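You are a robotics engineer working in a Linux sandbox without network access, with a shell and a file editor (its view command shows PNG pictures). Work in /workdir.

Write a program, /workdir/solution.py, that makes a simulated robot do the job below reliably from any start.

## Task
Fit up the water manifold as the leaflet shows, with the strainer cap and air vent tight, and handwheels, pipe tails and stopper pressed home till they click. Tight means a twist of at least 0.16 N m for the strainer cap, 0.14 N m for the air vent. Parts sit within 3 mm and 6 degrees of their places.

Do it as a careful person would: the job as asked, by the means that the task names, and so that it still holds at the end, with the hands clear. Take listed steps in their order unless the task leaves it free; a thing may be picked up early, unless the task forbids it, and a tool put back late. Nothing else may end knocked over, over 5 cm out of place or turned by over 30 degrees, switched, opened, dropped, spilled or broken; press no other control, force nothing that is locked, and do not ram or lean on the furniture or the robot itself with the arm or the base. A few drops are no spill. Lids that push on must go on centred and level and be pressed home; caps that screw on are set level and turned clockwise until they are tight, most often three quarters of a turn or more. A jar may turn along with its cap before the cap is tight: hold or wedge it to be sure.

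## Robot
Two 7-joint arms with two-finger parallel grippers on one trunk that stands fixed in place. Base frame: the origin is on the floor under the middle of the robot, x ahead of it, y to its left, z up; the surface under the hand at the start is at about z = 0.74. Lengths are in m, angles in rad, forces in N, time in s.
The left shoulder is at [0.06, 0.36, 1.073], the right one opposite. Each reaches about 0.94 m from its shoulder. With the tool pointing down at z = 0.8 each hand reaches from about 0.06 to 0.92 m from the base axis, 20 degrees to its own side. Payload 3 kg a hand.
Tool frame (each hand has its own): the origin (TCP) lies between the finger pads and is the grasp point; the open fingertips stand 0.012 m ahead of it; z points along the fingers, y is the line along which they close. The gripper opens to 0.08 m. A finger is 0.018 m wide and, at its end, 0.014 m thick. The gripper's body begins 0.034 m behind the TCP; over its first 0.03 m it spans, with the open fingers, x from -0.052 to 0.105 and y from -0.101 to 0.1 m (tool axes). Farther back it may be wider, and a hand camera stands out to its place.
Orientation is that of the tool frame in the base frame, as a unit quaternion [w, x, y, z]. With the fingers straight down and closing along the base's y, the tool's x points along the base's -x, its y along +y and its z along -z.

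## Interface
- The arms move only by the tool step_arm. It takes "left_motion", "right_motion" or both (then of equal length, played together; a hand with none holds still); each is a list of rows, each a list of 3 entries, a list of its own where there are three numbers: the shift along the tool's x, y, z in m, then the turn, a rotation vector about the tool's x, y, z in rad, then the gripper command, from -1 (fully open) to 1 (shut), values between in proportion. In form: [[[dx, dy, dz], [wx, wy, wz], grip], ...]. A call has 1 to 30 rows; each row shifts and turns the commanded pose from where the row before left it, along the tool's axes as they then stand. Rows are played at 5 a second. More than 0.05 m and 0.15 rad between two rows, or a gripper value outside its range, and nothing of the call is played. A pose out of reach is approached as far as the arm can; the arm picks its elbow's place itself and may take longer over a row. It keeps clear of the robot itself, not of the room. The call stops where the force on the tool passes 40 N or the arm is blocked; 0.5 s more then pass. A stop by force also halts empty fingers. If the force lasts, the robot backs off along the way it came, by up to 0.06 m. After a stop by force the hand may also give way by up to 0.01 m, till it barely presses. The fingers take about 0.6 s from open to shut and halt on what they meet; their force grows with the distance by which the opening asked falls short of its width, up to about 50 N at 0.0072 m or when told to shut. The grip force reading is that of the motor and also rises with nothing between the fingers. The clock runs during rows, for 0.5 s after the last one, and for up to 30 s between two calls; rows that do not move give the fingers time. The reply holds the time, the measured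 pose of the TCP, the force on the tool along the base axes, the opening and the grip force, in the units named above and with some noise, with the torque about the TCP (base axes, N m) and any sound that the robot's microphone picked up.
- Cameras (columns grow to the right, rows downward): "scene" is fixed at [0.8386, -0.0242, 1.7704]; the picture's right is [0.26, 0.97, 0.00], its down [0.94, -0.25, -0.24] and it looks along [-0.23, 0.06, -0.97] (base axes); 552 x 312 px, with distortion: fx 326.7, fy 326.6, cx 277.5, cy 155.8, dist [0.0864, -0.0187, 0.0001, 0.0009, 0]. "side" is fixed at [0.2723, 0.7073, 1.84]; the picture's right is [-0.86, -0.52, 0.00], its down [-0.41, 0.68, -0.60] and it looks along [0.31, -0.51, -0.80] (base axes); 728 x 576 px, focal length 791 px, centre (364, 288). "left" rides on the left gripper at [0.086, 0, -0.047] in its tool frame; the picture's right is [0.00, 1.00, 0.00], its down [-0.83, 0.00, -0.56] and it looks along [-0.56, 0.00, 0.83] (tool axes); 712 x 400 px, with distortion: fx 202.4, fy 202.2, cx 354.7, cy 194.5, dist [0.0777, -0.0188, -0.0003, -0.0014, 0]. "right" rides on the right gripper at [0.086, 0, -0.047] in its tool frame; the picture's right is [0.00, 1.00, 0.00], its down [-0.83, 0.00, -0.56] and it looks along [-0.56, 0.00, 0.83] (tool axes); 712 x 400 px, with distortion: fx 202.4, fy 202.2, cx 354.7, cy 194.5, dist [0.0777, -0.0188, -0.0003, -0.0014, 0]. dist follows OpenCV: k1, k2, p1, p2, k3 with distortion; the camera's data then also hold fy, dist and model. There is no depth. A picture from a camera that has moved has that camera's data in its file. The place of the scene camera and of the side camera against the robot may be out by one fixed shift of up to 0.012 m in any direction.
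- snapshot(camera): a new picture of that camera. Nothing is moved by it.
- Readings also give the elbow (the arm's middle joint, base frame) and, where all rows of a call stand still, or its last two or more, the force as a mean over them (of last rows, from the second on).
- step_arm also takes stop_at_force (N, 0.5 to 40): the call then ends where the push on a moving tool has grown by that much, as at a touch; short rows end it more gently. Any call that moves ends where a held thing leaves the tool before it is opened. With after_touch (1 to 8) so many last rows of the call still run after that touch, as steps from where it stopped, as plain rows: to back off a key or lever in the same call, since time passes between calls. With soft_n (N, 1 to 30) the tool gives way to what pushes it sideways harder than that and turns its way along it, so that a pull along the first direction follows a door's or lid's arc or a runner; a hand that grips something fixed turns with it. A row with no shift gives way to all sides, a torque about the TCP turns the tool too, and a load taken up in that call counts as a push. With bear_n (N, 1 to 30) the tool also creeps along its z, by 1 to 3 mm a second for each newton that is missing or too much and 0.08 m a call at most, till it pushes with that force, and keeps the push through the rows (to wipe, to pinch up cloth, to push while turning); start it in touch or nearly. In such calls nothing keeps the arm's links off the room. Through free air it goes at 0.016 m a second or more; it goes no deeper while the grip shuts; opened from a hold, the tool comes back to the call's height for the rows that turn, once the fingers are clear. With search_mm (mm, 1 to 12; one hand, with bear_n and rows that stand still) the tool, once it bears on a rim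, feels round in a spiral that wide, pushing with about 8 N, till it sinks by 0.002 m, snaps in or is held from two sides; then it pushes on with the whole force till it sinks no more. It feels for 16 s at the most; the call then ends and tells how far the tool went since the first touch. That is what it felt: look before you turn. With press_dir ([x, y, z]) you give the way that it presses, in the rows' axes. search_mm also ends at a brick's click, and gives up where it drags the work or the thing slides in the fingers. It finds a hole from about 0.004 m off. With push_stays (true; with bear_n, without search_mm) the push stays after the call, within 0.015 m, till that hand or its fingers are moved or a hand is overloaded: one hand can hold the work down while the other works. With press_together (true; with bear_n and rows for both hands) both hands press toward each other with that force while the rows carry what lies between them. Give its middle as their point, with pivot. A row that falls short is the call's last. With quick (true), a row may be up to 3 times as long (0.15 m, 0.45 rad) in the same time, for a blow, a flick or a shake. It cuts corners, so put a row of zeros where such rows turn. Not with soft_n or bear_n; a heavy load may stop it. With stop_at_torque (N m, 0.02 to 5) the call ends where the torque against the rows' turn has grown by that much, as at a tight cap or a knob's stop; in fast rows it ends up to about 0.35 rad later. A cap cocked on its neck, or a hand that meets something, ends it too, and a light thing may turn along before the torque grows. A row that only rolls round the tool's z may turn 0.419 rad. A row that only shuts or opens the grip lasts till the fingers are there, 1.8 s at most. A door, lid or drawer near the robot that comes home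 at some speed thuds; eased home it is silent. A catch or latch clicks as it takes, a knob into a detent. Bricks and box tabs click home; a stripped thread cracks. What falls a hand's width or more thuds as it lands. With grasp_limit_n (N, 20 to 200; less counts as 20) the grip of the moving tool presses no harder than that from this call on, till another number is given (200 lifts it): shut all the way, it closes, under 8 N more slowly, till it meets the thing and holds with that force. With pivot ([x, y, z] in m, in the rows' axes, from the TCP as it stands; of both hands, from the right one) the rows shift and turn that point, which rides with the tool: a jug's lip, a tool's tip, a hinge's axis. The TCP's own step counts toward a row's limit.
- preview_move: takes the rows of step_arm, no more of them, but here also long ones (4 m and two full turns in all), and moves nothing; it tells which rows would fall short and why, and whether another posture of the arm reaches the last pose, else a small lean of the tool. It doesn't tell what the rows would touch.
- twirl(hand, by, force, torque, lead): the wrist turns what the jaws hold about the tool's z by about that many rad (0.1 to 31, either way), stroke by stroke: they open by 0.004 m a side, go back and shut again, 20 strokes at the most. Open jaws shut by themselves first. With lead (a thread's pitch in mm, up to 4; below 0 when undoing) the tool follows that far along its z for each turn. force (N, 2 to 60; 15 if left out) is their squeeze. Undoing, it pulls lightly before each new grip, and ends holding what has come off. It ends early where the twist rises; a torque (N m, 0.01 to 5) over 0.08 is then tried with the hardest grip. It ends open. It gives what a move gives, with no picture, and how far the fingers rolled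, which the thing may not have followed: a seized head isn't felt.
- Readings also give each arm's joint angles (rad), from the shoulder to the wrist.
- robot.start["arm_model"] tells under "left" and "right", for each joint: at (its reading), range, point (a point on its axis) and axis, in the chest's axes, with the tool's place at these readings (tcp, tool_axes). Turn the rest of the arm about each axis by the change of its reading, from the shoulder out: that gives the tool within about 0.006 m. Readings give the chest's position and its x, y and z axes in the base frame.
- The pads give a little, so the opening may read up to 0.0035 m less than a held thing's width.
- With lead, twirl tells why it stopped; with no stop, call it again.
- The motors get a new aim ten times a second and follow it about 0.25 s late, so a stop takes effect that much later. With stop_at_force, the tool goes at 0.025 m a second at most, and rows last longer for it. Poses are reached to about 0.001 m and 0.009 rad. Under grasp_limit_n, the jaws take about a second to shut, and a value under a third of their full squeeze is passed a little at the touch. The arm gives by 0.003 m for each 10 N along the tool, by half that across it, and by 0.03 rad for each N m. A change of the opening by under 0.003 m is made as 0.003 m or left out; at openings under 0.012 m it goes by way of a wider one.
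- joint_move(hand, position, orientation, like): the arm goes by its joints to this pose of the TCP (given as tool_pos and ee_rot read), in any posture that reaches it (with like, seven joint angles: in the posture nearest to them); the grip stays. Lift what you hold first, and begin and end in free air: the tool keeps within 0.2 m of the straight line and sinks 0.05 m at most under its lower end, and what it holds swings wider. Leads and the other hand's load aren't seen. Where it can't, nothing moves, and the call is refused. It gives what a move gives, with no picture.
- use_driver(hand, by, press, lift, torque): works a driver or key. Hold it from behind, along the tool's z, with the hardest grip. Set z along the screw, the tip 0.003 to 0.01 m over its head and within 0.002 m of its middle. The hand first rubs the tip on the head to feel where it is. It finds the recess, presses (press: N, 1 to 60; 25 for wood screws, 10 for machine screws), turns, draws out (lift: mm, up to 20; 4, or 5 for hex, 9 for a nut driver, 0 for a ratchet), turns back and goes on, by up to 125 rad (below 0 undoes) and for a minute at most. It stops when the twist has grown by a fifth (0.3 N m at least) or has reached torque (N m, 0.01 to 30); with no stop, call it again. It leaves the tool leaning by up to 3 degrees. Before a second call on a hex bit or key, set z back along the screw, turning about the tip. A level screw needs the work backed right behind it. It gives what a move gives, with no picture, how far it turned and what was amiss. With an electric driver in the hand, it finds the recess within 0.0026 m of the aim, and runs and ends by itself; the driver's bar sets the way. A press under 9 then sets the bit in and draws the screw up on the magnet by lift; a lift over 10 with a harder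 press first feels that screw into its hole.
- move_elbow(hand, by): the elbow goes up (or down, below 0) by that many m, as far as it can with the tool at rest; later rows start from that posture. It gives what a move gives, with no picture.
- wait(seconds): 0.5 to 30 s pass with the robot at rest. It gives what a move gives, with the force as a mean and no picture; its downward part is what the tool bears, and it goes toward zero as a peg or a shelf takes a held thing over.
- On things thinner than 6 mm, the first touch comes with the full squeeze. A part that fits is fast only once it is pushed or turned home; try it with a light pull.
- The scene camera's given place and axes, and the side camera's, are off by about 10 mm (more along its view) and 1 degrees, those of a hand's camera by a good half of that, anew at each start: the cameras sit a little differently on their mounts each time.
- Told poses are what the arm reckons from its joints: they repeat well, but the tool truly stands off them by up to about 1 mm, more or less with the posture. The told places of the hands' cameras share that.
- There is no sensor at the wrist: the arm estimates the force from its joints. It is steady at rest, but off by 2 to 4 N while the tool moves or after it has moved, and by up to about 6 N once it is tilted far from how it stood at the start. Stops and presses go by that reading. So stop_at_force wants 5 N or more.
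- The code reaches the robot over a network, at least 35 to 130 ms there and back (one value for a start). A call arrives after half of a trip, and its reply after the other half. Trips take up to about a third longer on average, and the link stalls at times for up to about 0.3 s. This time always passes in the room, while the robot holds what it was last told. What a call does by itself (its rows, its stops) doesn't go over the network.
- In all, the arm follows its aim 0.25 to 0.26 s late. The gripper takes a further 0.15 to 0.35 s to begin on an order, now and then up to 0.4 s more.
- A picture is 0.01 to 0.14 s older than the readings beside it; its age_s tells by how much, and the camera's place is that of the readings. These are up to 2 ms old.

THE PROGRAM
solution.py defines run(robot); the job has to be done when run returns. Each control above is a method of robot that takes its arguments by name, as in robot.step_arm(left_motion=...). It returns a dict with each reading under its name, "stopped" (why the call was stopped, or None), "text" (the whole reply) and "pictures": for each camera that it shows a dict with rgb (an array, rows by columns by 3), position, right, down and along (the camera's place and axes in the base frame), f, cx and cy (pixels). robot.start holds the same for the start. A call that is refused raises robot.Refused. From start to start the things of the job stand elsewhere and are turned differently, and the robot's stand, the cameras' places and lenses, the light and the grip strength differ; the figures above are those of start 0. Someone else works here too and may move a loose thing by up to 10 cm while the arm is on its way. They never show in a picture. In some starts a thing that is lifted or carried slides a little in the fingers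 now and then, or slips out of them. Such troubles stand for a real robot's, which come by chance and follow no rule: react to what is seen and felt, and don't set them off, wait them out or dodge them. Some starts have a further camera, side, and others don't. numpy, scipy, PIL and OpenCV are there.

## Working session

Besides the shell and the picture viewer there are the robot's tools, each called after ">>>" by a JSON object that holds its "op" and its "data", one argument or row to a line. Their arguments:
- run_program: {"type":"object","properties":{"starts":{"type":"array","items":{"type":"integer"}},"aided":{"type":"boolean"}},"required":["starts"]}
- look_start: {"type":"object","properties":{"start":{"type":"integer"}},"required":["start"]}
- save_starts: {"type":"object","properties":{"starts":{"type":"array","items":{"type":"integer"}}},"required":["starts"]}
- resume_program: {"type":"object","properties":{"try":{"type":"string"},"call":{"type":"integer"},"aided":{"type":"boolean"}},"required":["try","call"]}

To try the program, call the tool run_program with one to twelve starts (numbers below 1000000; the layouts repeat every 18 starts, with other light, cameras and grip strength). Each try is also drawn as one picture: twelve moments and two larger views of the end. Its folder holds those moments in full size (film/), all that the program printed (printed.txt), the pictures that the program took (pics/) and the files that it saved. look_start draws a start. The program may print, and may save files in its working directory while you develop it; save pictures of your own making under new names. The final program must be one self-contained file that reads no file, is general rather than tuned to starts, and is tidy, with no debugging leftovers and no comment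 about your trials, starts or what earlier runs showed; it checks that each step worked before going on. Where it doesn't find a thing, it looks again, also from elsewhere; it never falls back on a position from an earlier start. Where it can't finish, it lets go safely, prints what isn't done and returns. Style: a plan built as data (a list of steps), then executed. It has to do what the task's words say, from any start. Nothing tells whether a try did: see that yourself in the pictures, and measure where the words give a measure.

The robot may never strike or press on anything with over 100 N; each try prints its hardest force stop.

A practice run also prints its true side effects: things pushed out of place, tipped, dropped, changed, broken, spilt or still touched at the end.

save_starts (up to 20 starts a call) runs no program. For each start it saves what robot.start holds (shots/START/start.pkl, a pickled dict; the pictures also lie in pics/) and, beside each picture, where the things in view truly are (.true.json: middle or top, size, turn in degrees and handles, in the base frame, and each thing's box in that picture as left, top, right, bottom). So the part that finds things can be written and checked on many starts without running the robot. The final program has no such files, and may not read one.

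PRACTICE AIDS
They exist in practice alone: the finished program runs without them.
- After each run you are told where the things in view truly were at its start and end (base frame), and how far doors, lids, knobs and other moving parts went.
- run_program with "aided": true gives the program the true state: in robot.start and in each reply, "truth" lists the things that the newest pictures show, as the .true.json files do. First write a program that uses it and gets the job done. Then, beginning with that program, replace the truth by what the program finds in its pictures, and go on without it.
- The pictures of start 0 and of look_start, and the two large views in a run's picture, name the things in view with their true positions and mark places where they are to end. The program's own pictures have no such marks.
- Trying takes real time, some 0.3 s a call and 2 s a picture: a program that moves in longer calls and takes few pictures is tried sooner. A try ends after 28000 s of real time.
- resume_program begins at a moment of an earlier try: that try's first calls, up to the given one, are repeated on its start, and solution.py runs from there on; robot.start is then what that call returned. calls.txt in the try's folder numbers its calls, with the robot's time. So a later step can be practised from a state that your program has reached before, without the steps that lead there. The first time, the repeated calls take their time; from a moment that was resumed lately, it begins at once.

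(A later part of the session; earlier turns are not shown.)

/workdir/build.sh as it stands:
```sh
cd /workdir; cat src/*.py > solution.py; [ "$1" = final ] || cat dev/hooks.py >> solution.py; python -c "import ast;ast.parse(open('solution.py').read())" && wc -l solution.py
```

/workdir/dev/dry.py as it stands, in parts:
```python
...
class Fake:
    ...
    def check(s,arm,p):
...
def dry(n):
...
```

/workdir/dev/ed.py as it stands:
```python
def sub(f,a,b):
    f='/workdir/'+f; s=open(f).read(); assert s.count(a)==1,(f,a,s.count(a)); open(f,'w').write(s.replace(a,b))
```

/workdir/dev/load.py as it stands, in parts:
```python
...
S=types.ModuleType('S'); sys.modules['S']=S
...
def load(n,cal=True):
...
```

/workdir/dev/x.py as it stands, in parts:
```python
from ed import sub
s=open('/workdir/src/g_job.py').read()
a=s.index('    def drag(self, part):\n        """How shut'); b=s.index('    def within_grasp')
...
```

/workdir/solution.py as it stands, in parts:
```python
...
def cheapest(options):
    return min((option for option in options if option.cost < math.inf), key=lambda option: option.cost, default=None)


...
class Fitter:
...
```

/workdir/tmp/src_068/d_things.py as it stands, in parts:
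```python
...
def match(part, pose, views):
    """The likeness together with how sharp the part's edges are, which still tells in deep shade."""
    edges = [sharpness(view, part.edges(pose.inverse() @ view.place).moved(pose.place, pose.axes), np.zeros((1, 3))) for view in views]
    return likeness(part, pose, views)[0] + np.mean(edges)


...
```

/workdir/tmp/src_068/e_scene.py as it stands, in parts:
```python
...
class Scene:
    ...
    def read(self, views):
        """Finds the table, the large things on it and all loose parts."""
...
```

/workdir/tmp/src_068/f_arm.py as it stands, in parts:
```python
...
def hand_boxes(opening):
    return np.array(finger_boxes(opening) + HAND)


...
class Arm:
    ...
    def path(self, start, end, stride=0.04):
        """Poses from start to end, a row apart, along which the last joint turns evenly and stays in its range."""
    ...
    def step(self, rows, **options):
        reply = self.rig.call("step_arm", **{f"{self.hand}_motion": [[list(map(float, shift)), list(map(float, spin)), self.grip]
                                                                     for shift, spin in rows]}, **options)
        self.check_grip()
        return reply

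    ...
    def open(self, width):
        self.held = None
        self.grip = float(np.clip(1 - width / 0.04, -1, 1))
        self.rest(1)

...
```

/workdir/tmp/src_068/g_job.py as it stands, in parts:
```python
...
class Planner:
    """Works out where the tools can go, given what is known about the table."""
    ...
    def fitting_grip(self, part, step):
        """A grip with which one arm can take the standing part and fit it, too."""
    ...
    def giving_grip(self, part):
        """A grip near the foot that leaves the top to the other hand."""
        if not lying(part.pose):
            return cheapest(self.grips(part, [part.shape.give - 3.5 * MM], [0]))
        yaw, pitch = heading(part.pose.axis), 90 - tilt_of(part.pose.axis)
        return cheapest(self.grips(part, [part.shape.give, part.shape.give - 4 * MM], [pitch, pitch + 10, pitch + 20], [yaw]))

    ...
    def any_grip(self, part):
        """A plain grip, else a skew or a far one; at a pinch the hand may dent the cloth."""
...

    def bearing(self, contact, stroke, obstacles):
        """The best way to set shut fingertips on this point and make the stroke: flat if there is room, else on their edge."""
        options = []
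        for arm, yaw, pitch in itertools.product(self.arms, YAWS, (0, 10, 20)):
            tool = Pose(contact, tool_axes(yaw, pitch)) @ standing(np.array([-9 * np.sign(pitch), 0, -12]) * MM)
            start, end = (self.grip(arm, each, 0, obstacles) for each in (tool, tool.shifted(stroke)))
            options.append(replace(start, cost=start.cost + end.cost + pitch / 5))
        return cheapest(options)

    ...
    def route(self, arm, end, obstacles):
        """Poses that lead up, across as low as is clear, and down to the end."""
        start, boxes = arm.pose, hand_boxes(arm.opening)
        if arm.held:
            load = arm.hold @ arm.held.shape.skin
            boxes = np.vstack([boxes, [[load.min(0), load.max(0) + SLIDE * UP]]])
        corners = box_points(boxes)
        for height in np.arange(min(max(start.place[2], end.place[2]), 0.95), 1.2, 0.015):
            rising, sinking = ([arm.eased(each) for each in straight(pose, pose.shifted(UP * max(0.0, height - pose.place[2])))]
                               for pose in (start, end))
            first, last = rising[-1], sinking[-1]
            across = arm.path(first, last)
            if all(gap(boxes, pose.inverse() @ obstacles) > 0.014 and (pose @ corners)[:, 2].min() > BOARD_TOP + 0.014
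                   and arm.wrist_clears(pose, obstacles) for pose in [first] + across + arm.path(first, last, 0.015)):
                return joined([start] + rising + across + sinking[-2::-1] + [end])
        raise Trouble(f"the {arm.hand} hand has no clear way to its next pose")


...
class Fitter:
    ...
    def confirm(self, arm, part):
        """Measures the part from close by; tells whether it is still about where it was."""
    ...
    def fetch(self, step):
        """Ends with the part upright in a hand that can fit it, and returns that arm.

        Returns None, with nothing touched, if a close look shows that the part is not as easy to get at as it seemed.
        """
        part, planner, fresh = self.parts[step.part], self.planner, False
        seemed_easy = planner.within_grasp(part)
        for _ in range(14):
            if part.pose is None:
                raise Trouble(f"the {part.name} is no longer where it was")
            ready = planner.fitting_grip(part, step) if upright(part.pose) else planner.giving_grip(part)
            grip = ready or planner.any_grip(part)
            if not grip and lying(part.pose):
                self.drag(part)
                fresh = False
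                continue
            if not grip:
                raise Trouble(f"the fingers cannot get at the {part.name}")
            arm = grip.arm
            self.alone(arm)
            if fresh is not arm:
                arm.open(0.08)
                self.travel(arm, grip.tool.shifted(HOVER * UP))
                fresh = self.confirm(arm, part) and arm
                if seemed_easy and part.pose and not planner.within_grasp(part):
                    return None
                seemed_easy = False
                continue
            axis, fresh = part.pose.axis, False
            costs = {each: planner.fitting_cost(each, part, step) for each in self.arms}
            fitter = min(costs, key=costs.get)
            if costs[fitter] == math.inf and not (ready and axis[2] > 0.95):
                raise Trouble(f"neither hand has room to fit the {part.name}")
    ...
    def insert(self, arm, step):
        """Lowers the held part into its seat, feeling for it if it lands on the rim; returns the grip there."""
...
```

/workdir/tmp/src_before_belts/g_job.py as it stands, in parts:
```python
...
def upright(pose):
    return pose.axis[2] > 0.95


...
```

View /workdir/runs/069_start287/film.png

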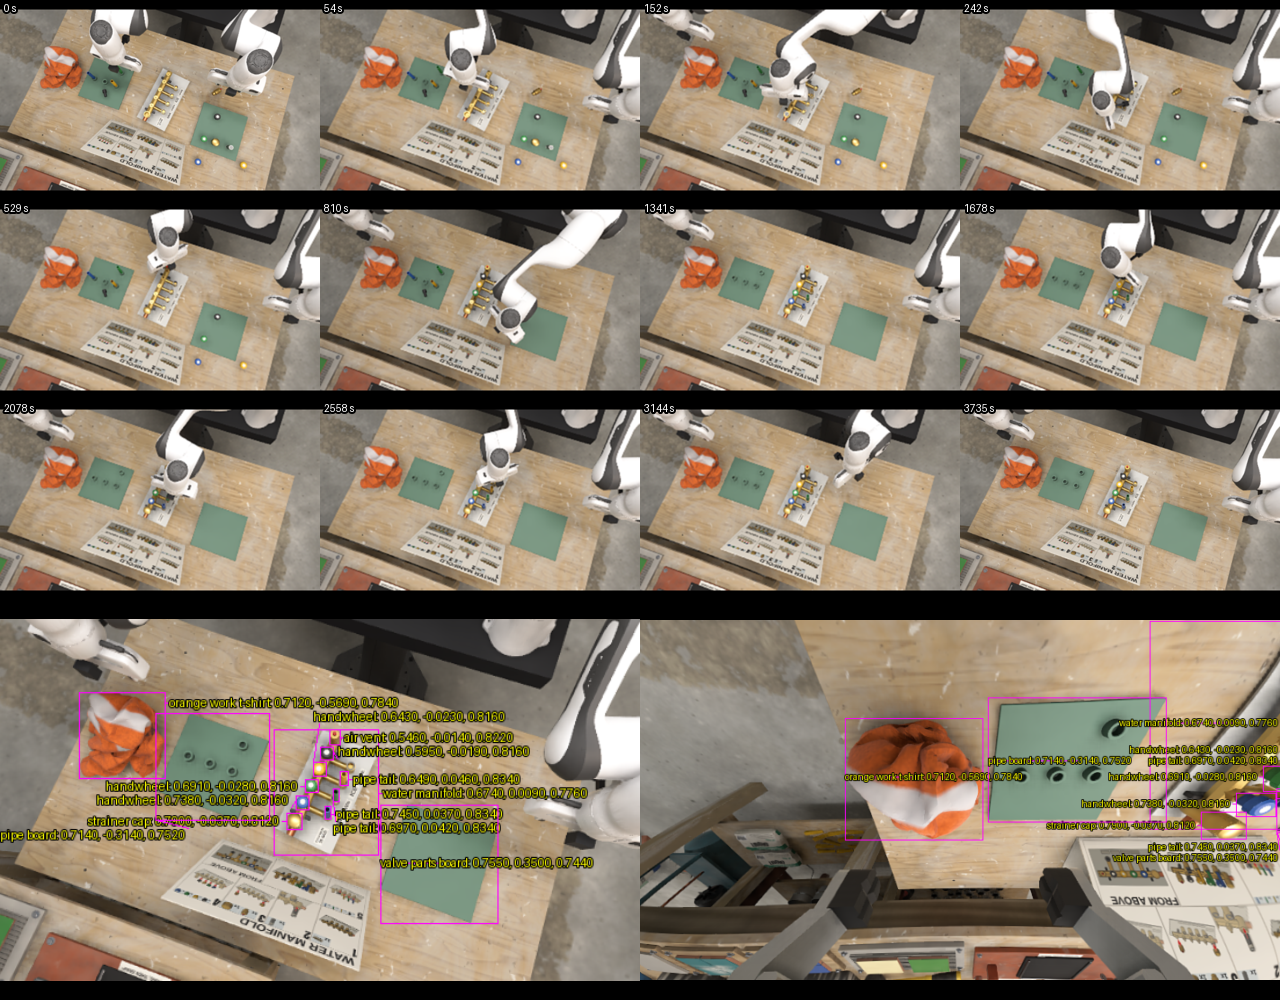

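```bash
cd /workdir; python - <<'EOF'
import json,glob,re,os
fs=sorted(glob.glob('runs/069_start287/pics/*.json'))
print(len(fs), json.load(open(fs[5])).keys())
calls=[l.split() for l in open('runs/069_start287/calls.txt')]
snaps=[c for c in calls if c[3]=='snapshot']
print(len(snaps))
for f,c in zip(fs[4:] if len(fs)-len(snaps)==4 else fs[len(fs)-len(snaps):],snaps):
    t=float(c[1])
    if 980<t<1420:
        d=json.load(open(f)); print(os.path.basename(f),c[0],t,[round(x,3) for x in d['position']])
EOF
```

```text
466 dict_keys(['position', 'right', 'down', 'along', 'f', 'cx', 'cy', 'fy', 'dist', 'model', 'age_s'])
462
1119_right.json 353 982.2 [0.539, 0.035, 1.018]
1122_right.json 356 989.8 [0.536, -0.005, 0.918]
1124_right.json 363 1005.2 [0.629, -0.03, 0.983]
1126_right.json 372 1020.2 [0.526, 0.092, 0.982]
1131_left.json 374 1024.4 [0.499, 0.42, 1.033]
1133_left.json 376 1030.5 [0.618, 0.421, 1.005]
1135_left.json 379 1037.7 [0.658, 0.259, 1.023]
1138_left.json 381 1041.9 [0.667, 0.289, 1.018]
1140_left.json 388 1068.0 [0.594, 0.06, 0.998]
1142_left.json 395 1083.3 [0.506, 0.137, 1.029]
1144_left.json 397 1086.9 [0.504, 0.121, 0.961]
1149_right.json 408 1114.2 [0.499, -0.42, 1.033]
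1151_right.json 410 1116.4 [0.619, -0.419, 1.004]
1153_right.json 412 1119.8 [0.656, -0.259, 1.024]
1156_right.json 415 1128.5 [0.669, -0.289, 1.018]
1158_right.json 417 1132.5 [0.594, -0.06, 0.996]
1160_right.json 419 1135.1 [0.506, -0.137, 1.029]
1162_right.json 421 1139.7 [0.503, -0.12, 0.961]
1168_left.json 426 1149.3 [0.477, 0.361, 1.023]
116_right.json 428 1151.5 [0.747, -0.109, 0.901]
1170_left.json 430 1154.9 [0.698, 0.43, 1.007]
1172_left.json 433 1163.7 [0.721, 0.373, 1.012]
1175_left.json 435 1167.7 [0.778, 0.199, 1.022]
1177_left.json 437 1170.3 [0.539, -0.035, 1.017]
1182_right.json 439 1174.9 [0.478, -0.36, 1.023]
1184_right.json 444 1198.0 [0.7, -0.43, 1.006]
1186_right.json 446 1201.0 [0.72, -0.374, 1.011]
1189_right.json 448 1205.6 [0.777, -0.199, 1.022]
1191_right.json 451 1213.6 [0.539, 0.035, 1.018]
1194_right.json 453 1220.5 [0.535, -0.005, 0.918]
1196_right.json 458 1230.3 [0.63, -0.029, 0.982]
1198_right.json 460 1233.3 [0.527, 0.094, 0.982]
1203_left.json 462 1237.9 [0.498, 0.42, 1.034]
1205_left.json 465 1246.0 [0.618, 0.421, 1.004]
1207_left.json 467 1252.8 [0.658, 0.26, 1.022]
1210_left.json 470 1272.8 [0.668, 0.289, 1.018]
1212_left.json 477 1287.7 [0.595, 0.06, 0.997]
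1214_left.json 486 1302.2 [0.505, 0.137, 1.029]
1216_left.json 488 1306.4 [0.503, 0.12, 0.961]
1221_right.json 490 1310.2 [0.499, -0.419, 1.033]
1223_right.json 493 1321.7 [0.618, -0.42, 1.005]
1225_right.json 495 1326.0 [0.658, -0.259, 1.024]
1229_right.json 497 1332.0 [0.667, -0.289, 1.017]
1231_right.json 502 1345.2 [0.594, -0.06, 0.997]
1233_right.json 504 1347.4 [0.504, -0.137, 1.028]
1235_right.json 506 1350.8 [0.503, -0.12, 0.962]
1240_left.json 509 1359.9 [0.478, 0.361, 1.024]
1242_left.json 511 1363.9 [0.7, 0.429, 1.007]
1244_left.json 513 1366.4 [0.72, 0.374, 1.012]
1247_left.json 515 1371.0 [0.778, 0.199, 1.021]
1249_left.json 520 1380.0 [0.539, -0.035, 1.017]
1254_right.json 522 1382.2 [0.477, -0.36, 1.024]
1256_right.json 524 1385.6 [0.7, -0.429, 1.006]
1258_right.json 527 1394.7 [0.72, -0.374, 1.012]
1261_right.json 529 1398.7 [0.778, -0.198, 1.02]
1263_right.json 531 1401.2 [0.539, 0.035, 1.017]
1266_right.json 533 1405.8 [0.535, -0.005, 0.918]
```

```bash
cd /workdir; python - <<'EOF'
import json,glob,re,os
fs=sorted(glob.glob('runs/069_start287/pics/*.json'),key=lambda f:int(os.path.basename(f).split('_')[0]))
calls=[l.split() for l in open('runs/069_start287/calls.txt')]
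snaps=[c for c in calls if c[3]=='snapshot']
for f,c in zip(fs[4:],snaps):
    t=float(c[1])
    if 1030<t<1320:
        d=json.load(open(f)); print(os.path.basename(f),c[0],t,[round(x,3) for x in d['position']])
EOF
```

```text
420_right.json 376 1030.5 [0.624, 0.086, 1.042]
423_right.json 379 1037.7 [0.717, -0.336, 0.869]
425_right.json 381 1041.9 [0.796, -0.377, 0.916]
433_right.json 388 1068.0 [0.769, -0.239, 0.851]
440_right.json 395 1083.3 [0.798, -0.403, 0.859]
442_right.json 397 1086.9 [0.864, -0.315, 0.919]
453_left.json 408 1114.2 [0.499, 0.42, 1.033]
455_left.json 410 1116.4 [0.619, 0.42, 1.004]
457_left.json 412 1119.8 [0.657, 0.26, 1.024]
461_left.json 415 1128.5 [0.669, 0.289, 1.018]
463_left.json 417 1132.5 [0.595, 0.059, 0.998]
465_left.json 419 1135.1 [0.504, 0.138, 1.027]
467_left.json 421 1139.7 [0.503, 0.12, 0.961]
472_right.json 426 1149.3 [0.499, -0.42, 1.034]
474_right.json 428 1151.5 [0.618, -0.419, 1.004]
476_right.json 430 1154.9 [0.657, -0.26, 1.023]
479_right.json 433 1163.7 [0.667, -0.289, 1.017]
481_right.json 435 1167.7 [0.595, -0.06, 0.997]
483_right.json 437 1170.3 [0.505, -0.136, 1.027]
485_right.json 439 1174.9 [0.503, -0.12, 0.961]
491_left.json 444 1198.0 [0.478, 0.361, 1.023]
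493_left.json 446 1201.0 [0.699, 0.429, 1.008]
495_left.json 448 1205.6 [0.72, 0.373, 1.01]
498_left.json 451 1213.6 [0.778, 0.199, 1.023]
500_left.json 453 1220.5 [0.54, -0.036, 1.019]
505_right.json 458 1230.3 [0.478, -0.36, 1.023]
507_right.json 460 1233.3 [0.7, -0.429, 1.006]
509_right.json 462 1237.9 [0.72, -0.373, 1.011]
512_right.json 465 1246.0 [0.778, -0.199, 1.022]
514_right.json 467 1252.8 [0.539, 0.034, 1.018]
518_right.json 470 1272.8 [0.639, -0.21, 0.936]
525_right.json 477 1287.7 [0.578, 0.091, 0.962]
534_right.json 486 1302.2 [0.576, 0.09, 0.963]
536_right.json 488 1306.4 [0.582, -0.006, 1.041]
538_right.json 490 1310.2 [0.675, -0.036, 1.042]
```

```bash
cd /workdir; sed -n 396,408p runs/069_start287/calls.txt; python - <<'EOF'
from PIL import Image
ims=[Image.open(f'runs/069_start287/pics/{n}.png') for n in ('433_right','440_right','442_right','463_left')]
s=Image.new('RGB',(1424,800))
for i,m in enumerate(ims): s.paste(m,((i%2)*712,(i//2)*400))
s.save('tmp/a.png')
EOF
grep -h -E "no longer|left the tool" -r runs/0[3-6]*/log.txt | grep -c "left the tool"
```

```text
396 1086.8 s step_arm
397 1086.9 s snapshot
398 1094.5 s step_arm
399 1096.3 s step_arm
400 1098.3 s step_arm
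401 1099.8 s step_arm
402 1101.0 s step_arm
403 1104.7 s step_arm
404 1109.4 s step_arm
405 1110.3 s move_elbow
406 1111.9 s step_arm
407 1114.1 s step_arm
408 1114.2 s snapshot
46
```

View /workdir/tmp/a.png

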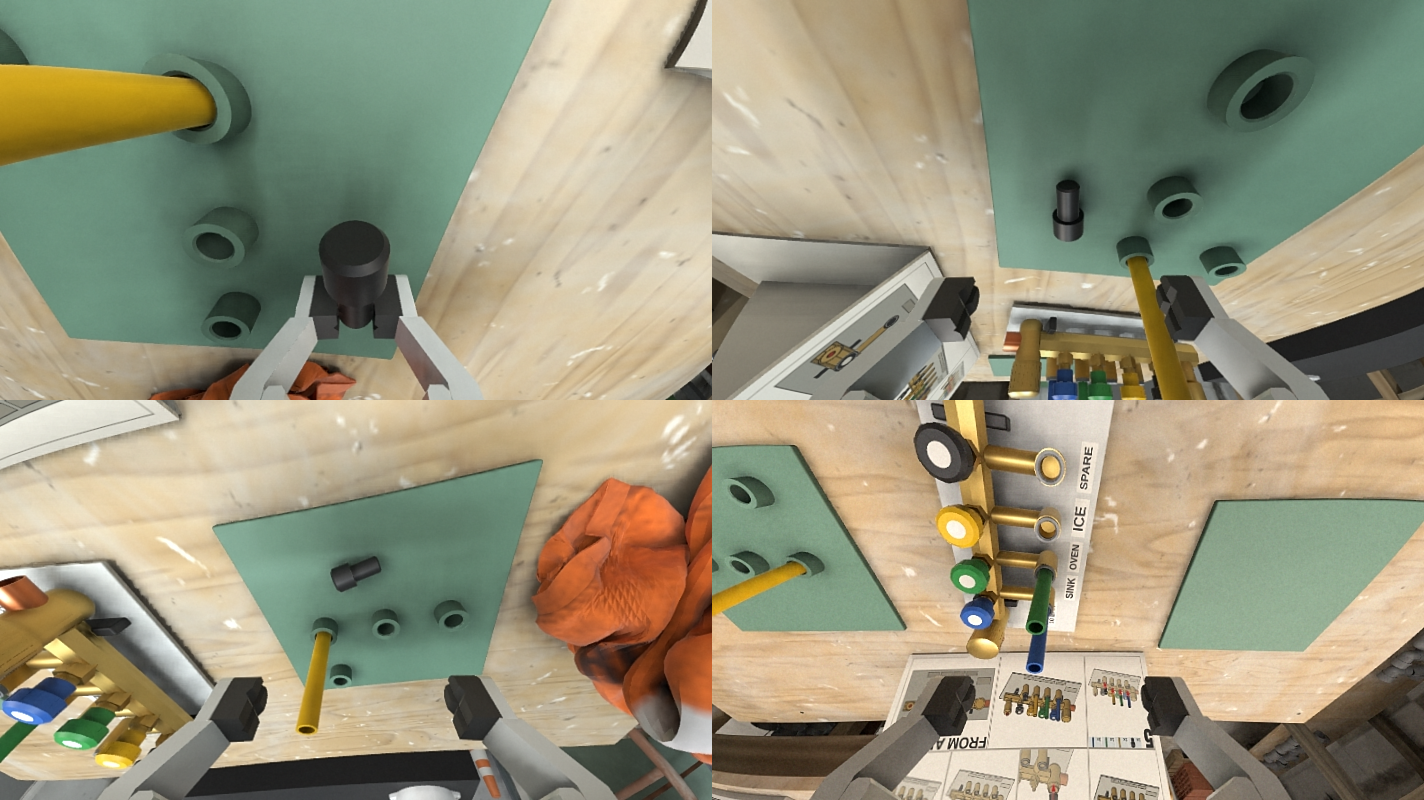

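```bash
cd /workdir; python - <<'EOF'
import glob,re
rows=[]
for f in sorted(glob.glob('runs/0[3-6]*/log.txt')):
    L=open(f).read().splitlines()
    for i,l in enumerate(L):
        if 'left the tool' in l:
            m=re.search(r'\[\s*([-\d.]+)\s+([-\d.]+)\s+([-\d.]+)\s*\] F',l)
            part=next((re.search('the (.*) is no longer',x).group(1) for x in L[i:i+3] if 'is no longer' in x),'?')
            sv=next((x for x in L[i:] if 'survey ->' in x),'')
            pos=re.findall(re.escape(part)+r' (\[[^\]]*\]|None)',sv)
            prev=next((x.split('] ')[1].split()[0] for x in L[:i][::-1] if re.match(r'\[.*\] (take|hand_over|put_down|handing|measure|insert)',x)),'')
            p=[float(v) for v in m.groups()]
            d=''
            if pos and pos[0]!='None':
                q=eval(pos[0]); d=round(((q[0]-p[0])**2+(q[1]-p[1])**2)**.5)
            print(f[5:17],part.ljust(17),prev.ljust(9),[round(v) for v in p],pos[:1],d)
EOF
```

```text
033_start106 black handwheel             [676, 199, 910] ['[593.0, 223.0, 762.0]'] 86
033_start106 black handwheel             [560, 14, 922] ['[502.0, 119.0, 754.0]'] 120
033_start107 yellow handwheel            [681, 63, 878] ['[644.0, 193.0, 754.0]'] 135
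033_start110 stopper                     [684, -361, 855] ['[690.0, -354.0, 758.0]'] 9
033_start110 stopper                     [672, 84, 806] ['[672.0, 85.0, 760.0]'] 1
036_start179 air vent                    [576, -131, 809] ['[576.0, -133.0, 767.0]'] 2
036_start179 blue handwheel              [809, 239, 828] ['[783.0, 393.0, 762.0]'] 156
036_start179 blue handwheel              [671, 218, 918] ['[702.0, 126.0, 754.0]'] 97
037_start134 stopper                     [632, -346, 937] ['[655.0, -384.0, 753.0]'] 44
037_start134 stopper                     [636, 95, 893] ['[609.0, 23.0, 753.0]'] 77
037_start136 stopper                     [717, -354, 926] ['[487.0, -434.0, 750.0]'] 244
037_start144 stopper                     [666, -281, 894] ['[707.0, -190.0, 751.0]'] 100
037_start176 black handwheel             [722, -42, 908] ['[740.0, 152.0, 762.0]'] 195
037_start176 yellow handwheel            [699, 108, 918] ['[777.0, -68.0, 757.0]'] 193
037_start197 green handwheel             [778, 176, 881] ['[802.0, 233.0, 761.0]'] 62
037_start215 green handwheel             [707, 13, 881] ['[729.0, 70.0, 762.0]'] 61
037_start215 blue handwheel              [932, 288, 830] ['[977.0, 220.0, 754.0]'] 82
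039_start155 strainer                    [746, 66, 900] ['None'] 
043_start155 blue pipe tail              [679, -212, 961] ['[710.0, -311.0, 755.0]'] 104
043_start155 ?                           [450, 501, 1050] [] 
043_start155 stopper                     [510, -187, 986] ['[526.0, 120.0, 750.0]'] 307
043_start155 stopper                     [542, 2, 906] ['[540.0, -42.0, 748.0]'] 44
043_start155 stopper           put_down  [530, -89, 793] ['[526.0, -28.0, 749.0]'] 61
043_start155 stopper           put_down  [563, -36, 806] [] 
045_start245 strainer cap                [769, 245, 806] ['[770.0, 245.0, 763.0]'] 1
045_start245 strainer cap                [768, 246, 797] ['[764.0, 253.0, 763.0]'] 8
046_start251 green handwheel             [781, 186, 881] ['[804.0, 241.0, 762.0]'] 59
046_start265 air vent                    [456, 143, 882] ['[458.0, 146.0, 768.0]'] 4
046_start266 yellow handwheel            [539, 101, 896] ['[515.0, 143.0, 754.0]'] 48
046_start266 stopper                     [661, 12, 807] ['[670.0, 2.0, 750.0]'] 14
046_start269 strainer cap                [820, 345, 801] ['[819.0, 344.0, 763.0]'] 1
052_start269 ?                           [788, -34, 826] [] 
059_start252 yellow handwheel            [698, 165, 910] ['[710.0, 224.0, 763.0]'] 60
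059_start252 stopper                     [584, 7, 905] ['[556.0, -5.0, 750.0]'] 31
059_start252 stopper                     [572, -17, 906] ['[570.0, 9.0, 750.0]'] 26
059_start252 stopper                     [578, 17, 907] ['[578.0, 227.0, 751.0]'] 210
059_start255 stopper                     [670, -232, 932] ['[755.0, -181.0, 750.0]'] 99
059_start256 strainer cap                [600, 191, 884] ['[484.0, 209.0, 755.0]'] 118
059_start257 blue handwheel              [580, 182, 880] ['[565.0, 293.0, 754.0]'] 112
059_start257 blue handwheel              [554, 62, 958] ['[612.0, -127.0, 764.0]'] 197
059_start259 stopper                     [681, -454, 793] ['[673.0, -446.0, 758.0]'] 11
068_start271 strainer cap                [743, 167, 798] ['[743.0, 176.0, 763.0]'] 9
068_start271 stopper                     [695, 0, 868] ['[735.0, 37.0, 761.0]'] 55
068_start271 stopper                     [505, 66, 957] ['[503.0, 162.0, 750.0]'] 96
068_start277 blue pipe tail              [628, -170, 960] ['[390.0, -255.0, 748.0]'] 253
068_start280 black handwheel             [670, 121, 894] ['[651.0, 166.0, 761.0]'] 49
```

```bash
cd /workdir; cat > tmp/tl.py <<'EOF'
import json,glob,os,sys
d0,a,b=sys.argv[1],float(sys.argv[2]),float(sys.argv[3])
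fs=sorted(glob.glob(d0+'/pics/*.json'),key=lambda f:int(os.path.basename(f).split('_')[0]))
snaps=[c for c in (l.split() for l in open(d0+'/calls.txt')) if c[3]=='snapshot']
for f,c in zip(fs[len(fs)-len(snaps):],snaps):
    if a<float(c[1])<b: print(os.path.basename(f)[:-5],c[0],c[1],[round(x,2) for x in json.load(open(f))['position']],end=' | ')
EOF
python tmp/tl.py runs/069_start288 780 1430
```

```text
314_right 277 786.2 [0.71, -0.27, 0.92] | 330_left 292 825.1 [0.5, 0.42, 1.03] | 332_left 294 827.3 [0.62, 0.42, 1.0] | 334_left 296 830.7 [0.66, 0.26, 1.02] | 337_left 299 839.8 [0.67, 0.29, 1.02] | 340_left 301 843.8 [0.59, 0.06, 1.0] | 342_left 303 846.5 [0.51, 0.14, 1.03] | 344_left 305 851.1 [0.5, 0.12, 0.96] | 349_right 310 860.7 [0.5, -0.42, 1.03] | 351_right 312 863.1 [0.62, -0.42, 1.0] | 353_right 314 866.5 [0.66, -0.26, 1.02] | 356_right 317 875.5 [0.67, -0.29, 1.02] | 358_right 319 879.5 [0.59, -0.06, 1.0] | 360_right 321 882.1 [0.51, -0.14, 1.03] | 362_right 323 886.8 [0.5, -0.12, 0.96] | 367_right 327 908.2 [0.6, -0.35, 0.83] | 369_right 329 912.2 [0.67, -0.26, 0.91] | 374_left 334 926.6 [0.58, -0.13, 0.84] | 376_left 336 930.9 [0.5, -0.21, 0.91] | 381_right 341 943.9 [0.6, -0.35, 0.83] | 384_right 343 947.9 [0.67, -0.26, 0.91] | 389_left 348 962.4 [0.58, -0.13, 0.85] | 391_left 350 966.6 [0.5, -0.21, 0.91] | 396_right 355 979.8 [0.6, -0.35, 0.83] | 398_right 357 983.9 [0.67, -0.26, 0.91] | 404_left 362 998.4 [0.58, -0.13, 0.85] | 406_left 364 1002.6 [0.5, -0.21, 0.91] | 411_right 369 1015.6 [0.6, -0.35, 0.83] | 413_right 371 1019.6 [0.67, -0.26, 0.91] | 418_left 376 1033.8 [0.58, -0.13, 0.85] | 420_left 378 1038.1 [0.5, -0.21, 0.91] | 426_right 383 1051.3 [0.59, -0.35, 0.83] | 428_right 385 1055.4 [0.67, -0.26, 0.91] | 433_left 390 1069.9 [0.58, -0.13, 0.85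] | 435_left 392 1074.2 [0.5, -0.21, 0.91] | 440_right 397 1087.8 [0.59, -0.35, 0.83] | 442_right 399 1091.8 [0.67, -0.26, 0.91] | 447_left 404 1106.4 [0.58, -0.13, 0.85] | 450_left 406 1110.6 [0.5, -0.21, 0.91] | 455_right 411 1123.8 [0.6, -0.35, 0.83] | 457_right 413 1127.8 [0.67, -0.26, 0.91] | 462_left 418 1142.2 [0.58, -0.13, 0.85] | 464_left 420 1146.4 [0.5, -0.21, 0.91] | 470_left 426 1156.5 [0.5, 0.42, 1.03] | 472_left 428 1159.0 [0.62, 0.42, 1.0] | 474_left 430 1162.5 [0.66, 0.26, 1.02] | 478_left 433 1171.4 [0.67, 0.29, 1.02] | 480_left 435 1175.4 [0.6, 0.06, 1.0] | 482_left 437 1178.0 [0.51, 0.14, 1.03] | 484_left 439 1182.6 [0.5, 0.12, 0.96] | 489_right 444 1191.9 [0.5, -0.42, 1.03] | 491_right 446 1194.1 [0.62, -0.42, 1.0] | 493_right 448 1197.6 [0.66, -0.26, 1.02] | 496_right 451 1206.5 [0.67, -0.29, 1.02] | 498_right 453 1210.6 [0.59, -0.06, 1.0] | 500_right 455 1213.2 [0.51, -0.14, 1.03] | 502_right 457 1217.9 [0.5, -0.12, 0.96] | 507_right 461 1239.4 [0.59, -0.35, 0.83] | 509_right 463 1243.5 [0.67, -0.26, 0.91] | 514_left 468 1258.1 [0.58, -0.13, 0.85] | 516_left 470 1262.3 [0.5, -0.21, 0.91] | 521_right 475 1275.5 [0.6, -0.35, 0.83] | 523_right 477 1279.7 [0.67, -0.26, 0.91] | 541_left 494 1321.5 [0.55, 0.05, 0.85] | 547_left 500 1335.8 [0.62, 0.04, 0.87] | 554_left 507 1353.8 [0.75, 0.15, 0.9] | 563_left 516 1369.6 [0.75, 0.15, 0.9] | 569_right 521 1383.7 [0.72, -0.35, 0.9] | 576_right 528 1399.8 [0.74, -0.05, 0.93] | 586_right 538 1420.2 [0.74, -0.05, 0.92] | 
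```

```bash
cd /workdir; python - <<'EOF'
import sys; sys.path.insert(0,'dev')
from ed import sub
f='src/g_job.py'
sub(f,'''    def bearing(self, contact, stroke, obstacles):''','''    def first_grip(self, part, step):
        """The grip to take the part with, if any, and whether it leads straight on to fitting it or passing it over."""
        ready = self.fitting_grip(part, step) if upright(part.pose) else self.giving_grip(part)
        return ready or self.any_grip(part), bool(ready)

    def bearing(self, contact, stroke, obstacles):''')
sub(f,'''        Returns None, with nothing touched, if a close look shows that the part is not as easy to get at as it seemed.
        """
        part, planner, fresh = self.parts[step.part], self.planner, False
''','''        Returns None, with nothing touched, if a close look shows that the part is not as easy to get at as it seemed.
        An arm only grips what it has just looked at; once the second arm has been called in, it keeps the job if it can.
        """
        part, planner, fresh, called_in = self.parts[step.part], self.planner, False, False
''')
sub(f,'''            ready = planner.fitting_grip(part, step) if upright(part.pose) else planner.giving_grip(part)
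            grip = ready or planner.any_grip(part)
            if not grip and lying''','''            grip, ready = Planner(self.scene, [fresh]).first_grip(part, step) if fresh and called_in else (None, False)
            if not grip:
                grip, ready = planner.first_grip(part, step)
            if not grip and lying''')
sub(f,'''                fresh = self.confirm(arm, part) and arm
''','''                called_in, fresh = bool(fresh), self.confirm(arm, part) and arm
''')
sub(f,'''        """Poses that lead up, across as low as is clear, and down to the end."""
        start, boxes = arm.pose, hand_boxes(arm.opening)
        if arm.held:
''','''        """Poses that lead up, across as low as is clear, and down to the end. A load may go on a slope, to stay near the table."""
        start, boxes = arm.pose, hand_boxes(arm.opening)
        lower, higher = sorted((start.place[2], end.place[2]))
        if arm.held:
''')
sub(f,'''np.arange(min(max(start.place[2], end.place[2]), 0.95), 1.2, 0.015)''','''np.arange(min(lower if arm.held else higher, 0.95), 1.2, 0.015)''')
EOF
bash build.sh; cat dev/dry.py
```

```text
2100 solution.py
"""Dry run: a perfect robot, no vision. Prints the plan's course and any clash."""
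from load import *
import math, traceback
from scipy.spatial.transform import Rotation
MM=S.MM
start0=pickle.load(open(glob.glob('/workdir/shots/*/start.pkl')[0],'rb'))
V=os.environ.get('V')
class Fake:
    class Refused(Exception): pass
    def __init__(s,n):
        s.start=dict(start0); s.state=dict(s.start); s.notes=[]; s.rows=0; s.looks=0; s.f=None; s.clash={}
    def put(s,h,p):
        x,y,z,w=Rotation.from_matrix(p.axes).as_quat(); s.state[h+'_tool_pos']=p.place; s.state[h+'_ee_rot']=[w,x,y,z]
    def reply(s,**k): return dict(s.state,stopped=None,text='',**{})|k
    def check(s,arm,p):
        sc=s.f.scene; boxes=S.hand_boxes(arm.opening); cur=s.cur
        obst=sc.obstacles(arm.held)
        g=S.gap(boxes,p.inverse()@obst)
        if g<-1.0*MM: s.clash[cur,'hand']=min(s.clash.get((cur,'hand'),0),round(g*1e3,1))
        o=s.f.other(arm); g=S.gap(boxes,p.inverse()@(o.pose@S.box_points(S.hand_boxes(o.opening),0.006)))
        if g<1*MM: s.clash[cur,'arms']=min(s.clash.get((cur,'arms'),1),round(g*1e3,1))
        l,b,_=arm.posture(p.place,p.axis)
        if np.linalg.norm(l)>0.719 or b<0.19 or b>2.7 or not -3.55<arm.roll(p,near=s.state[arm.hand+'_joint angles'][6])<2.0: s.clash[cur,'reach']=s.clash.get((cur,'reach'),0)+1
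        if s.f.planner.headroom(p,arm.opening)<-9*MM: s.clash[cur,'ground']=1
    def step_arm(s,left_motion=None,right_motion=None,**k):
        h='left' if left_motion else 'right'; arm=s.f.arms[h=='right']; p=arm.pose; text=''; stopped=None
        for sh,sp,g in left_motion or right_motion:
            assert np.linalg.norm(sh)<=0.05 and (np.linalg.norm(sp)<=0.15 or np.linalg.norm(sp[:2])<1e-6 and abs(sp[2])<=0.419),(sh,sp)
            q=p@S.Pose(np.array(sh),S.turn(sp)); s.rows+=1
            if 'stop_at_force' in k and arm.held and np.linalg.norm(sh)>0:
                part=q@arm.hold; seat=s.f.planner.seat(s.step)
                if np.linalg.norm((part.place-seat.place)[:2])<3*MM:
                    if part.place[2]<seat.place[2]-MM: stopped='force'; text='heard a snap'; break
                elif (part@arm.held.shape.skin)[:,2].min()<s.f.scene.ground(part.place)-MM: stopped='force'; break
            p=q
            s.state[h+'_opening']=(arm.held and arm.width) or (1-g)*0.04
            s.state[h+'_joint angles']=[0,0,0,0,0,1]+[arm.roll(p,near=s.state[h+'_joint angles'][6])]
            if np.linalg.norm(sh)+np.linalg.norm(sp)>0: s.check(arm,p)
            if 'stop_at_torque' in k: stopped='torque'; break
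        s.put(h,p); return s.reply(text=text,stopped=stopped)
    def move_elbow(s,**k): return s.reply()
    def twirl(s,**k): return s.reply(stopped='torque')
def dry(n):
    R=Fake(n); F=S.Fitter; known=pickle.load(open(folder(n)+'/scene.pkl','rb'))
    def start(f):
        R.f=f; R.cur='start'
        for p,q in zip(f.scene.parts,known.parts): p.pose=q.pose
        f.scene.__dict__.update({k:v for k,v in known.__dict__.items() if k!='parts'})
        f.scene.leaflet=f.scene.leaflet.shifted(np.array([-0.004,0,0]))
        for arm in f.arms: R.put(arm.hand,f.station(arm,*S.PARK)); R.state[arm.hand+'_joint angles']=[0,0,0,0,0,1]+[arm.roll(f.station(arm,*S.PARK))]
        f.rig.reply=R.reply()
    def look(arm): R.looks+=1
    def shut(arm,w,*a,**k): arm.grip=1.0; R.state[arm.hand+'_opening']=w; arm.rig.reply=R.reply(); return True
    def confirm(f,arm,part):
        R.looks+=1
        if S.lying(part.pose): f.circle_round(arm,part.middle(),1)
        return True
    F.start=start; S.Arm.look=look; S.Arm.shut=shut; F.confirm=confirm; F.check_hold=staticmethod(lambda *a:False); F.measure_manifold=lambda f,*a:True
    F.see_in_seat=lambda *a:0.0; F.survey=lambda f,*a:R.notes.append('SURVEY')
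    if not hasattr(F,'_o'): F._o={k:getattr(F,k) for k in ('fit','take','put_down','hand_over','insert','draw_near')}
    def wrap(name,note):
        def g(f,*a):
            t=note(f,*a)
            if t: R.notes.append(t)
            R.cur=(R.step.part,name); return F._o[name](f,*a)
        setattr(F,name,g)
    def onfit(f,step): R.step=step; return '|'+''.join(w[0] for w in step.part.split())+':'
    tilt=lambda p: round(S.tilt_of(-p.axis))
    wrap('fit',onfit); wrap('take',lambda f,g,p:f"{g.arm.hand[0].upper()}{tilt(g.tool) or ''}"+(f'({g.cost:.0f})' if g.cost>4 else '')+('' if p.name==R.step.part else '*'+p.name))
    wrap('put_down',lambda f,*a:'p'); wrap('hand_over',lambda f,*a:'h'); wrap('insert',lambda f,*a:''); wrap('draw_near',lambda f,*a:'')
    if os.environ.get('ONLY'):
        fit=F.fit
        def only(f,step):
            if step.part in os.environ['ONLY'].split(','): return fit(f,step)
            p=f.parts[step.part]; p.pose=f.planner.seat(step); p.fitted=True
        F.fit=only
    t=time.time()
    try: S.run(R)
    except Exception: print(traceback.format_exc()[-400:])
    print(n%18,''.join(R.notes),f'rows {R.rows} looks {R.looks} {time.time()-t:.0f}s moved {np.linalg.norm(R.f.drawn)*1e3:.0f}',{k:float(v) for k,v in R.clash.items()} or '',flush=True)
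def T(p): return f"{np.round(p.place*1e3)} z{p.axis.round(2)} x{p.axes[:,0].round(2)}"
if V:
    def spy(cls,name,show):
        f=getattr(cls,name)
        def g(s,*a,**k):
            try: r=f(s,*a,**k)
            except S.Trouble as e: print(name,'!!',e); raise
            print(name,show(r,s,*a)); return r
        setattr(cls,name,g)
    G=lambda r,s,p,*a: f"part {T(p.pose)} -> "+(f"{r.arm.hand} {r.cost:.1f} {T(r.tool)}" if r else 'None')
    for k in ('giving_grip','any_grip','fitting_grip'): spy(S.Planner,k,G)
    spy(S.Planner,'resting',lambda r,s,arm,*a:f"{r.cost:.1f} {T(r.tool)} hold {T(arm.hold)}")
if __name__=='__main__':
    for n in map(int,sys.argv[1:]): dry(n)
```

```bash
cd /workdir; head -12 dev/load.py; python - <<'EOF'
import sys; sys.path.insert(0,'dev')
from ed import sub
sub('dev/dry.py',"""            if np.linalg.norm(sh)+np.linalg.norm(sp)>0: s.check(arm,p)
""","""            if np.linalg.norm(sh)+np.linalg.norm(sp)>0: s.check(arm,p)
            if arm.held and 'stop_at_force' not in k: s.__dict__.setdefault('zs',{}).setdefault(arm.held.name,[]).append(p.place[2]-0.75)
""")
sub('dev/dry.py',"""{k:float(v) for k,v in R.clash.items()} or '',flush=True)""","""{k:float(v) for k,v in R.clash.items()} or '',{k[:5]:(len(v),round(np.mean(v)*1e3)) for k,v in R.zs.items() if k in('stopper','air vent')},flush=True)""")
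EOF
```

```text
import glob,pickle,os,sys,types,time
import numpy as np
np.set_printoptions(precision=3,suppress=True,linewidth=200)
def source(): return ''.join(open(f).read() for f in sorted(glob.glob('/workdir/src/*.py')))
S=types.ModuleType('S'); sys.modules['S']=S
open('/workdir/tmp/_src.py','w').write(source())
exec(compile(source(),'/workdir/tmp/_src.py','exec'),S.__dict__)
def folder(n): return glob.glob(f'/workdir/runs/00[78]_start{n}')[0]
def load(n,cal=True):
    cams={h:S.Camera() for h in S.HANDS}; d=folder(n)
    if cal:
        c=pickle.load(open(d+'/cal.pkl','rb'))
```

```bash
cd /workdir; sed -i "s#glob.glob('/workdir/src/\*.py')#glob.glob(os.environ.get('SRC','/workdir/src')+'/*.py')#" dev/load.py; export OMP_NUM_THREADS=1 OPENBLAS_NUM_THREADS=1 ONLY="stopper,air vent"; (SRC=/workdir/tmp/src_068 timeout 560 python dev/dry.py 18 20 22 25 27 29 31 35 > tmp/d0.txt 2>&1 &  timeout 560 python dev/dry.py 18 20 22 25 27 29 31 35 > tmp/d1.txt 2>&1; wait); grep -v "fitted up" tmp/d0.txt | sed 's/|[a-z]*:|/|/g; s/|[a-z]*:|/|/g' | cut -c1-200; echo; grep -v "fitted up" tmp/d1.txt | sed 's/|[a-z]*:|/|/g; s/|[a-z]*:|/|/g'| cut -c1-200
```

```text
0 |av:L2hpL|s:R9hpL10 rows 723 looks 10 37s moved 0  {'air v': (79, 128), 'stopp': (62, 127)}
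2 |av:L1hpR|s:R10pR8hpL rows 623 looks 13 74s moved 0  {'air v': (59, 123), 'stopp': (94, 115)}
4 |av:R19(4)hpL|s:R10(5)pR2hpL rows 615 looks 13 60s moved 0  {'air v': (66, 122), 'stopp': (74, 142)}
7 |av:L8hpR|s:R5(4)hpR rows 608 looks 12 38s moved 20 {(('air vent', 'draw_near'), 'hand'): -2.4} {'air v': (67, 126), 'stopp': (95, 167)}
9 |av:L10pLhpR|s:R10(5)pR1hpL rows 695 looks 16 82s moved 0  {'air v': (90, 118), 'stopp': (75, 138)}
11 |av:L40(7)pL1hpR|s:R1hpR rows 614 looks 13 45s moved 0  {'air v': (87, 120), 'stopp': (52, 121)}
13 |av:L1hpR|s:R10pR8hpL rows 574 looks 13 55s moved 0  {'air v': (64, 126), 'stopp': (66, 127)}
17 |av:L20hpL|s:RpR8hpL rows 666 looks 13 54s moved 0  {'air v': (69, 122), 'stopp': (86, 139)}

0 |av:L2hpL|s:R9hpL10 rows 714 looks 10 44s moved 0  {'air v': (74, 106), 'stopp': (59, 111)}
2 |av:L1hpR|s:R10pR8hpL rows 612 looks 13 69s moved 0  {'air v': (53, 102), 'stopp': (89, 111)}
4 |av:R19(4)hpL|s:R10(5)pR2hpL rows 606 looks 13 50s moved 0  {'air v': (62, 107), 'stopp': (70, 138)}
7 |av:L8hpR|s:R5(4)hpR rows 597 looks 12 49s moved 20 {(('air vent', 'draw_near'), 'hand'): -2.4} {'air v': (60, 106), 'stopp': (90, 159)}
9 |av:L10pLhpR|s:R10(5)pR1hpL rows 687 looks 16 85s moved 0  {'air v': (87, 101), 'stopp': (71, 125)}
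11 |av:L40(7)pL1hpR|s:R1hpR rows 604 looks 13 68s moved 0  {'air v': (82, 105), 'stopp': (47, 105)}
13 |av:L1hpR|s:R10pR8hpL rows 565 looks 13 58s moved 0  {'air v': (58, 106), 'stopp': (62, 118)}
17 |av:L20hpL|s:RpR8hpL rows 658 looks 13 57s moved 0  {'air v': (65, 100), 'stopp': (82, 119)}
```

```bash
cd /workdir; cat > dev/pingpong.py <<'EOF'
import dry as D
from load import S
from dataclasses import replace
last=[None]
look=S.Fitter.alone
def alone(f,arm): last[0]=arm; return look(f,arm)
S.Fitter.alone=alone
g=S.Planner.fitting_grip
def fitting_grip(p,part,step):
    opts=[g(S.Planner(p.scene,[a]),part,step) for a in p.arms]
    return S.cheapest(replace(o,cost=o.cost+(50 if o.arm is last[0] else 0)) for o in opts if o)
S.Planner.fitting_grip=fitting_grip
S.SETBACKS=0
D.dry(19)
EOF
export OMP_NUM_THREADS=1 OPENBLAS_NUM_THREADS=1 ONLY="blue handwheel"; (SRC=/workdir/tmp/src_068 timeout 400 python dev/pingpong.py > tmp/d0.txt 2>&1 & timeout 400 python dev/pingpong.py > tmp/d1.txt 2>&1; wait); echo old; cut -c1-170 tmp/d0.txt | tail -4; echo new; cut -c1-170 tmp/d1.txt | tail -4; bash build.sh final; tail -3 solution.py
```

```text
old
Stopping: the blue handwheel could not be brought into a hand.
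Not fitted: stopper, blue handwheel, green handwheel, yellow handwheel, black handwheel, blue pipe tail, green pipe tail, yellow pipe tail.
1 |bh:Lhp rows 685 looks 14 83s moved 0  {}
new
The manifold is fitted up.
1 |bh:LhpL(51) rows 325 looks 5 41s moved 0  {}
2018 solution.py
        print(f"Stopping: {trouble}.")
    missing = [part.name for part in fitter.scene.parts if not part.fitted]
    print("Not fitted: " + ", ".join(missing) + "." if missing else "The manifold is fitted up.")
```

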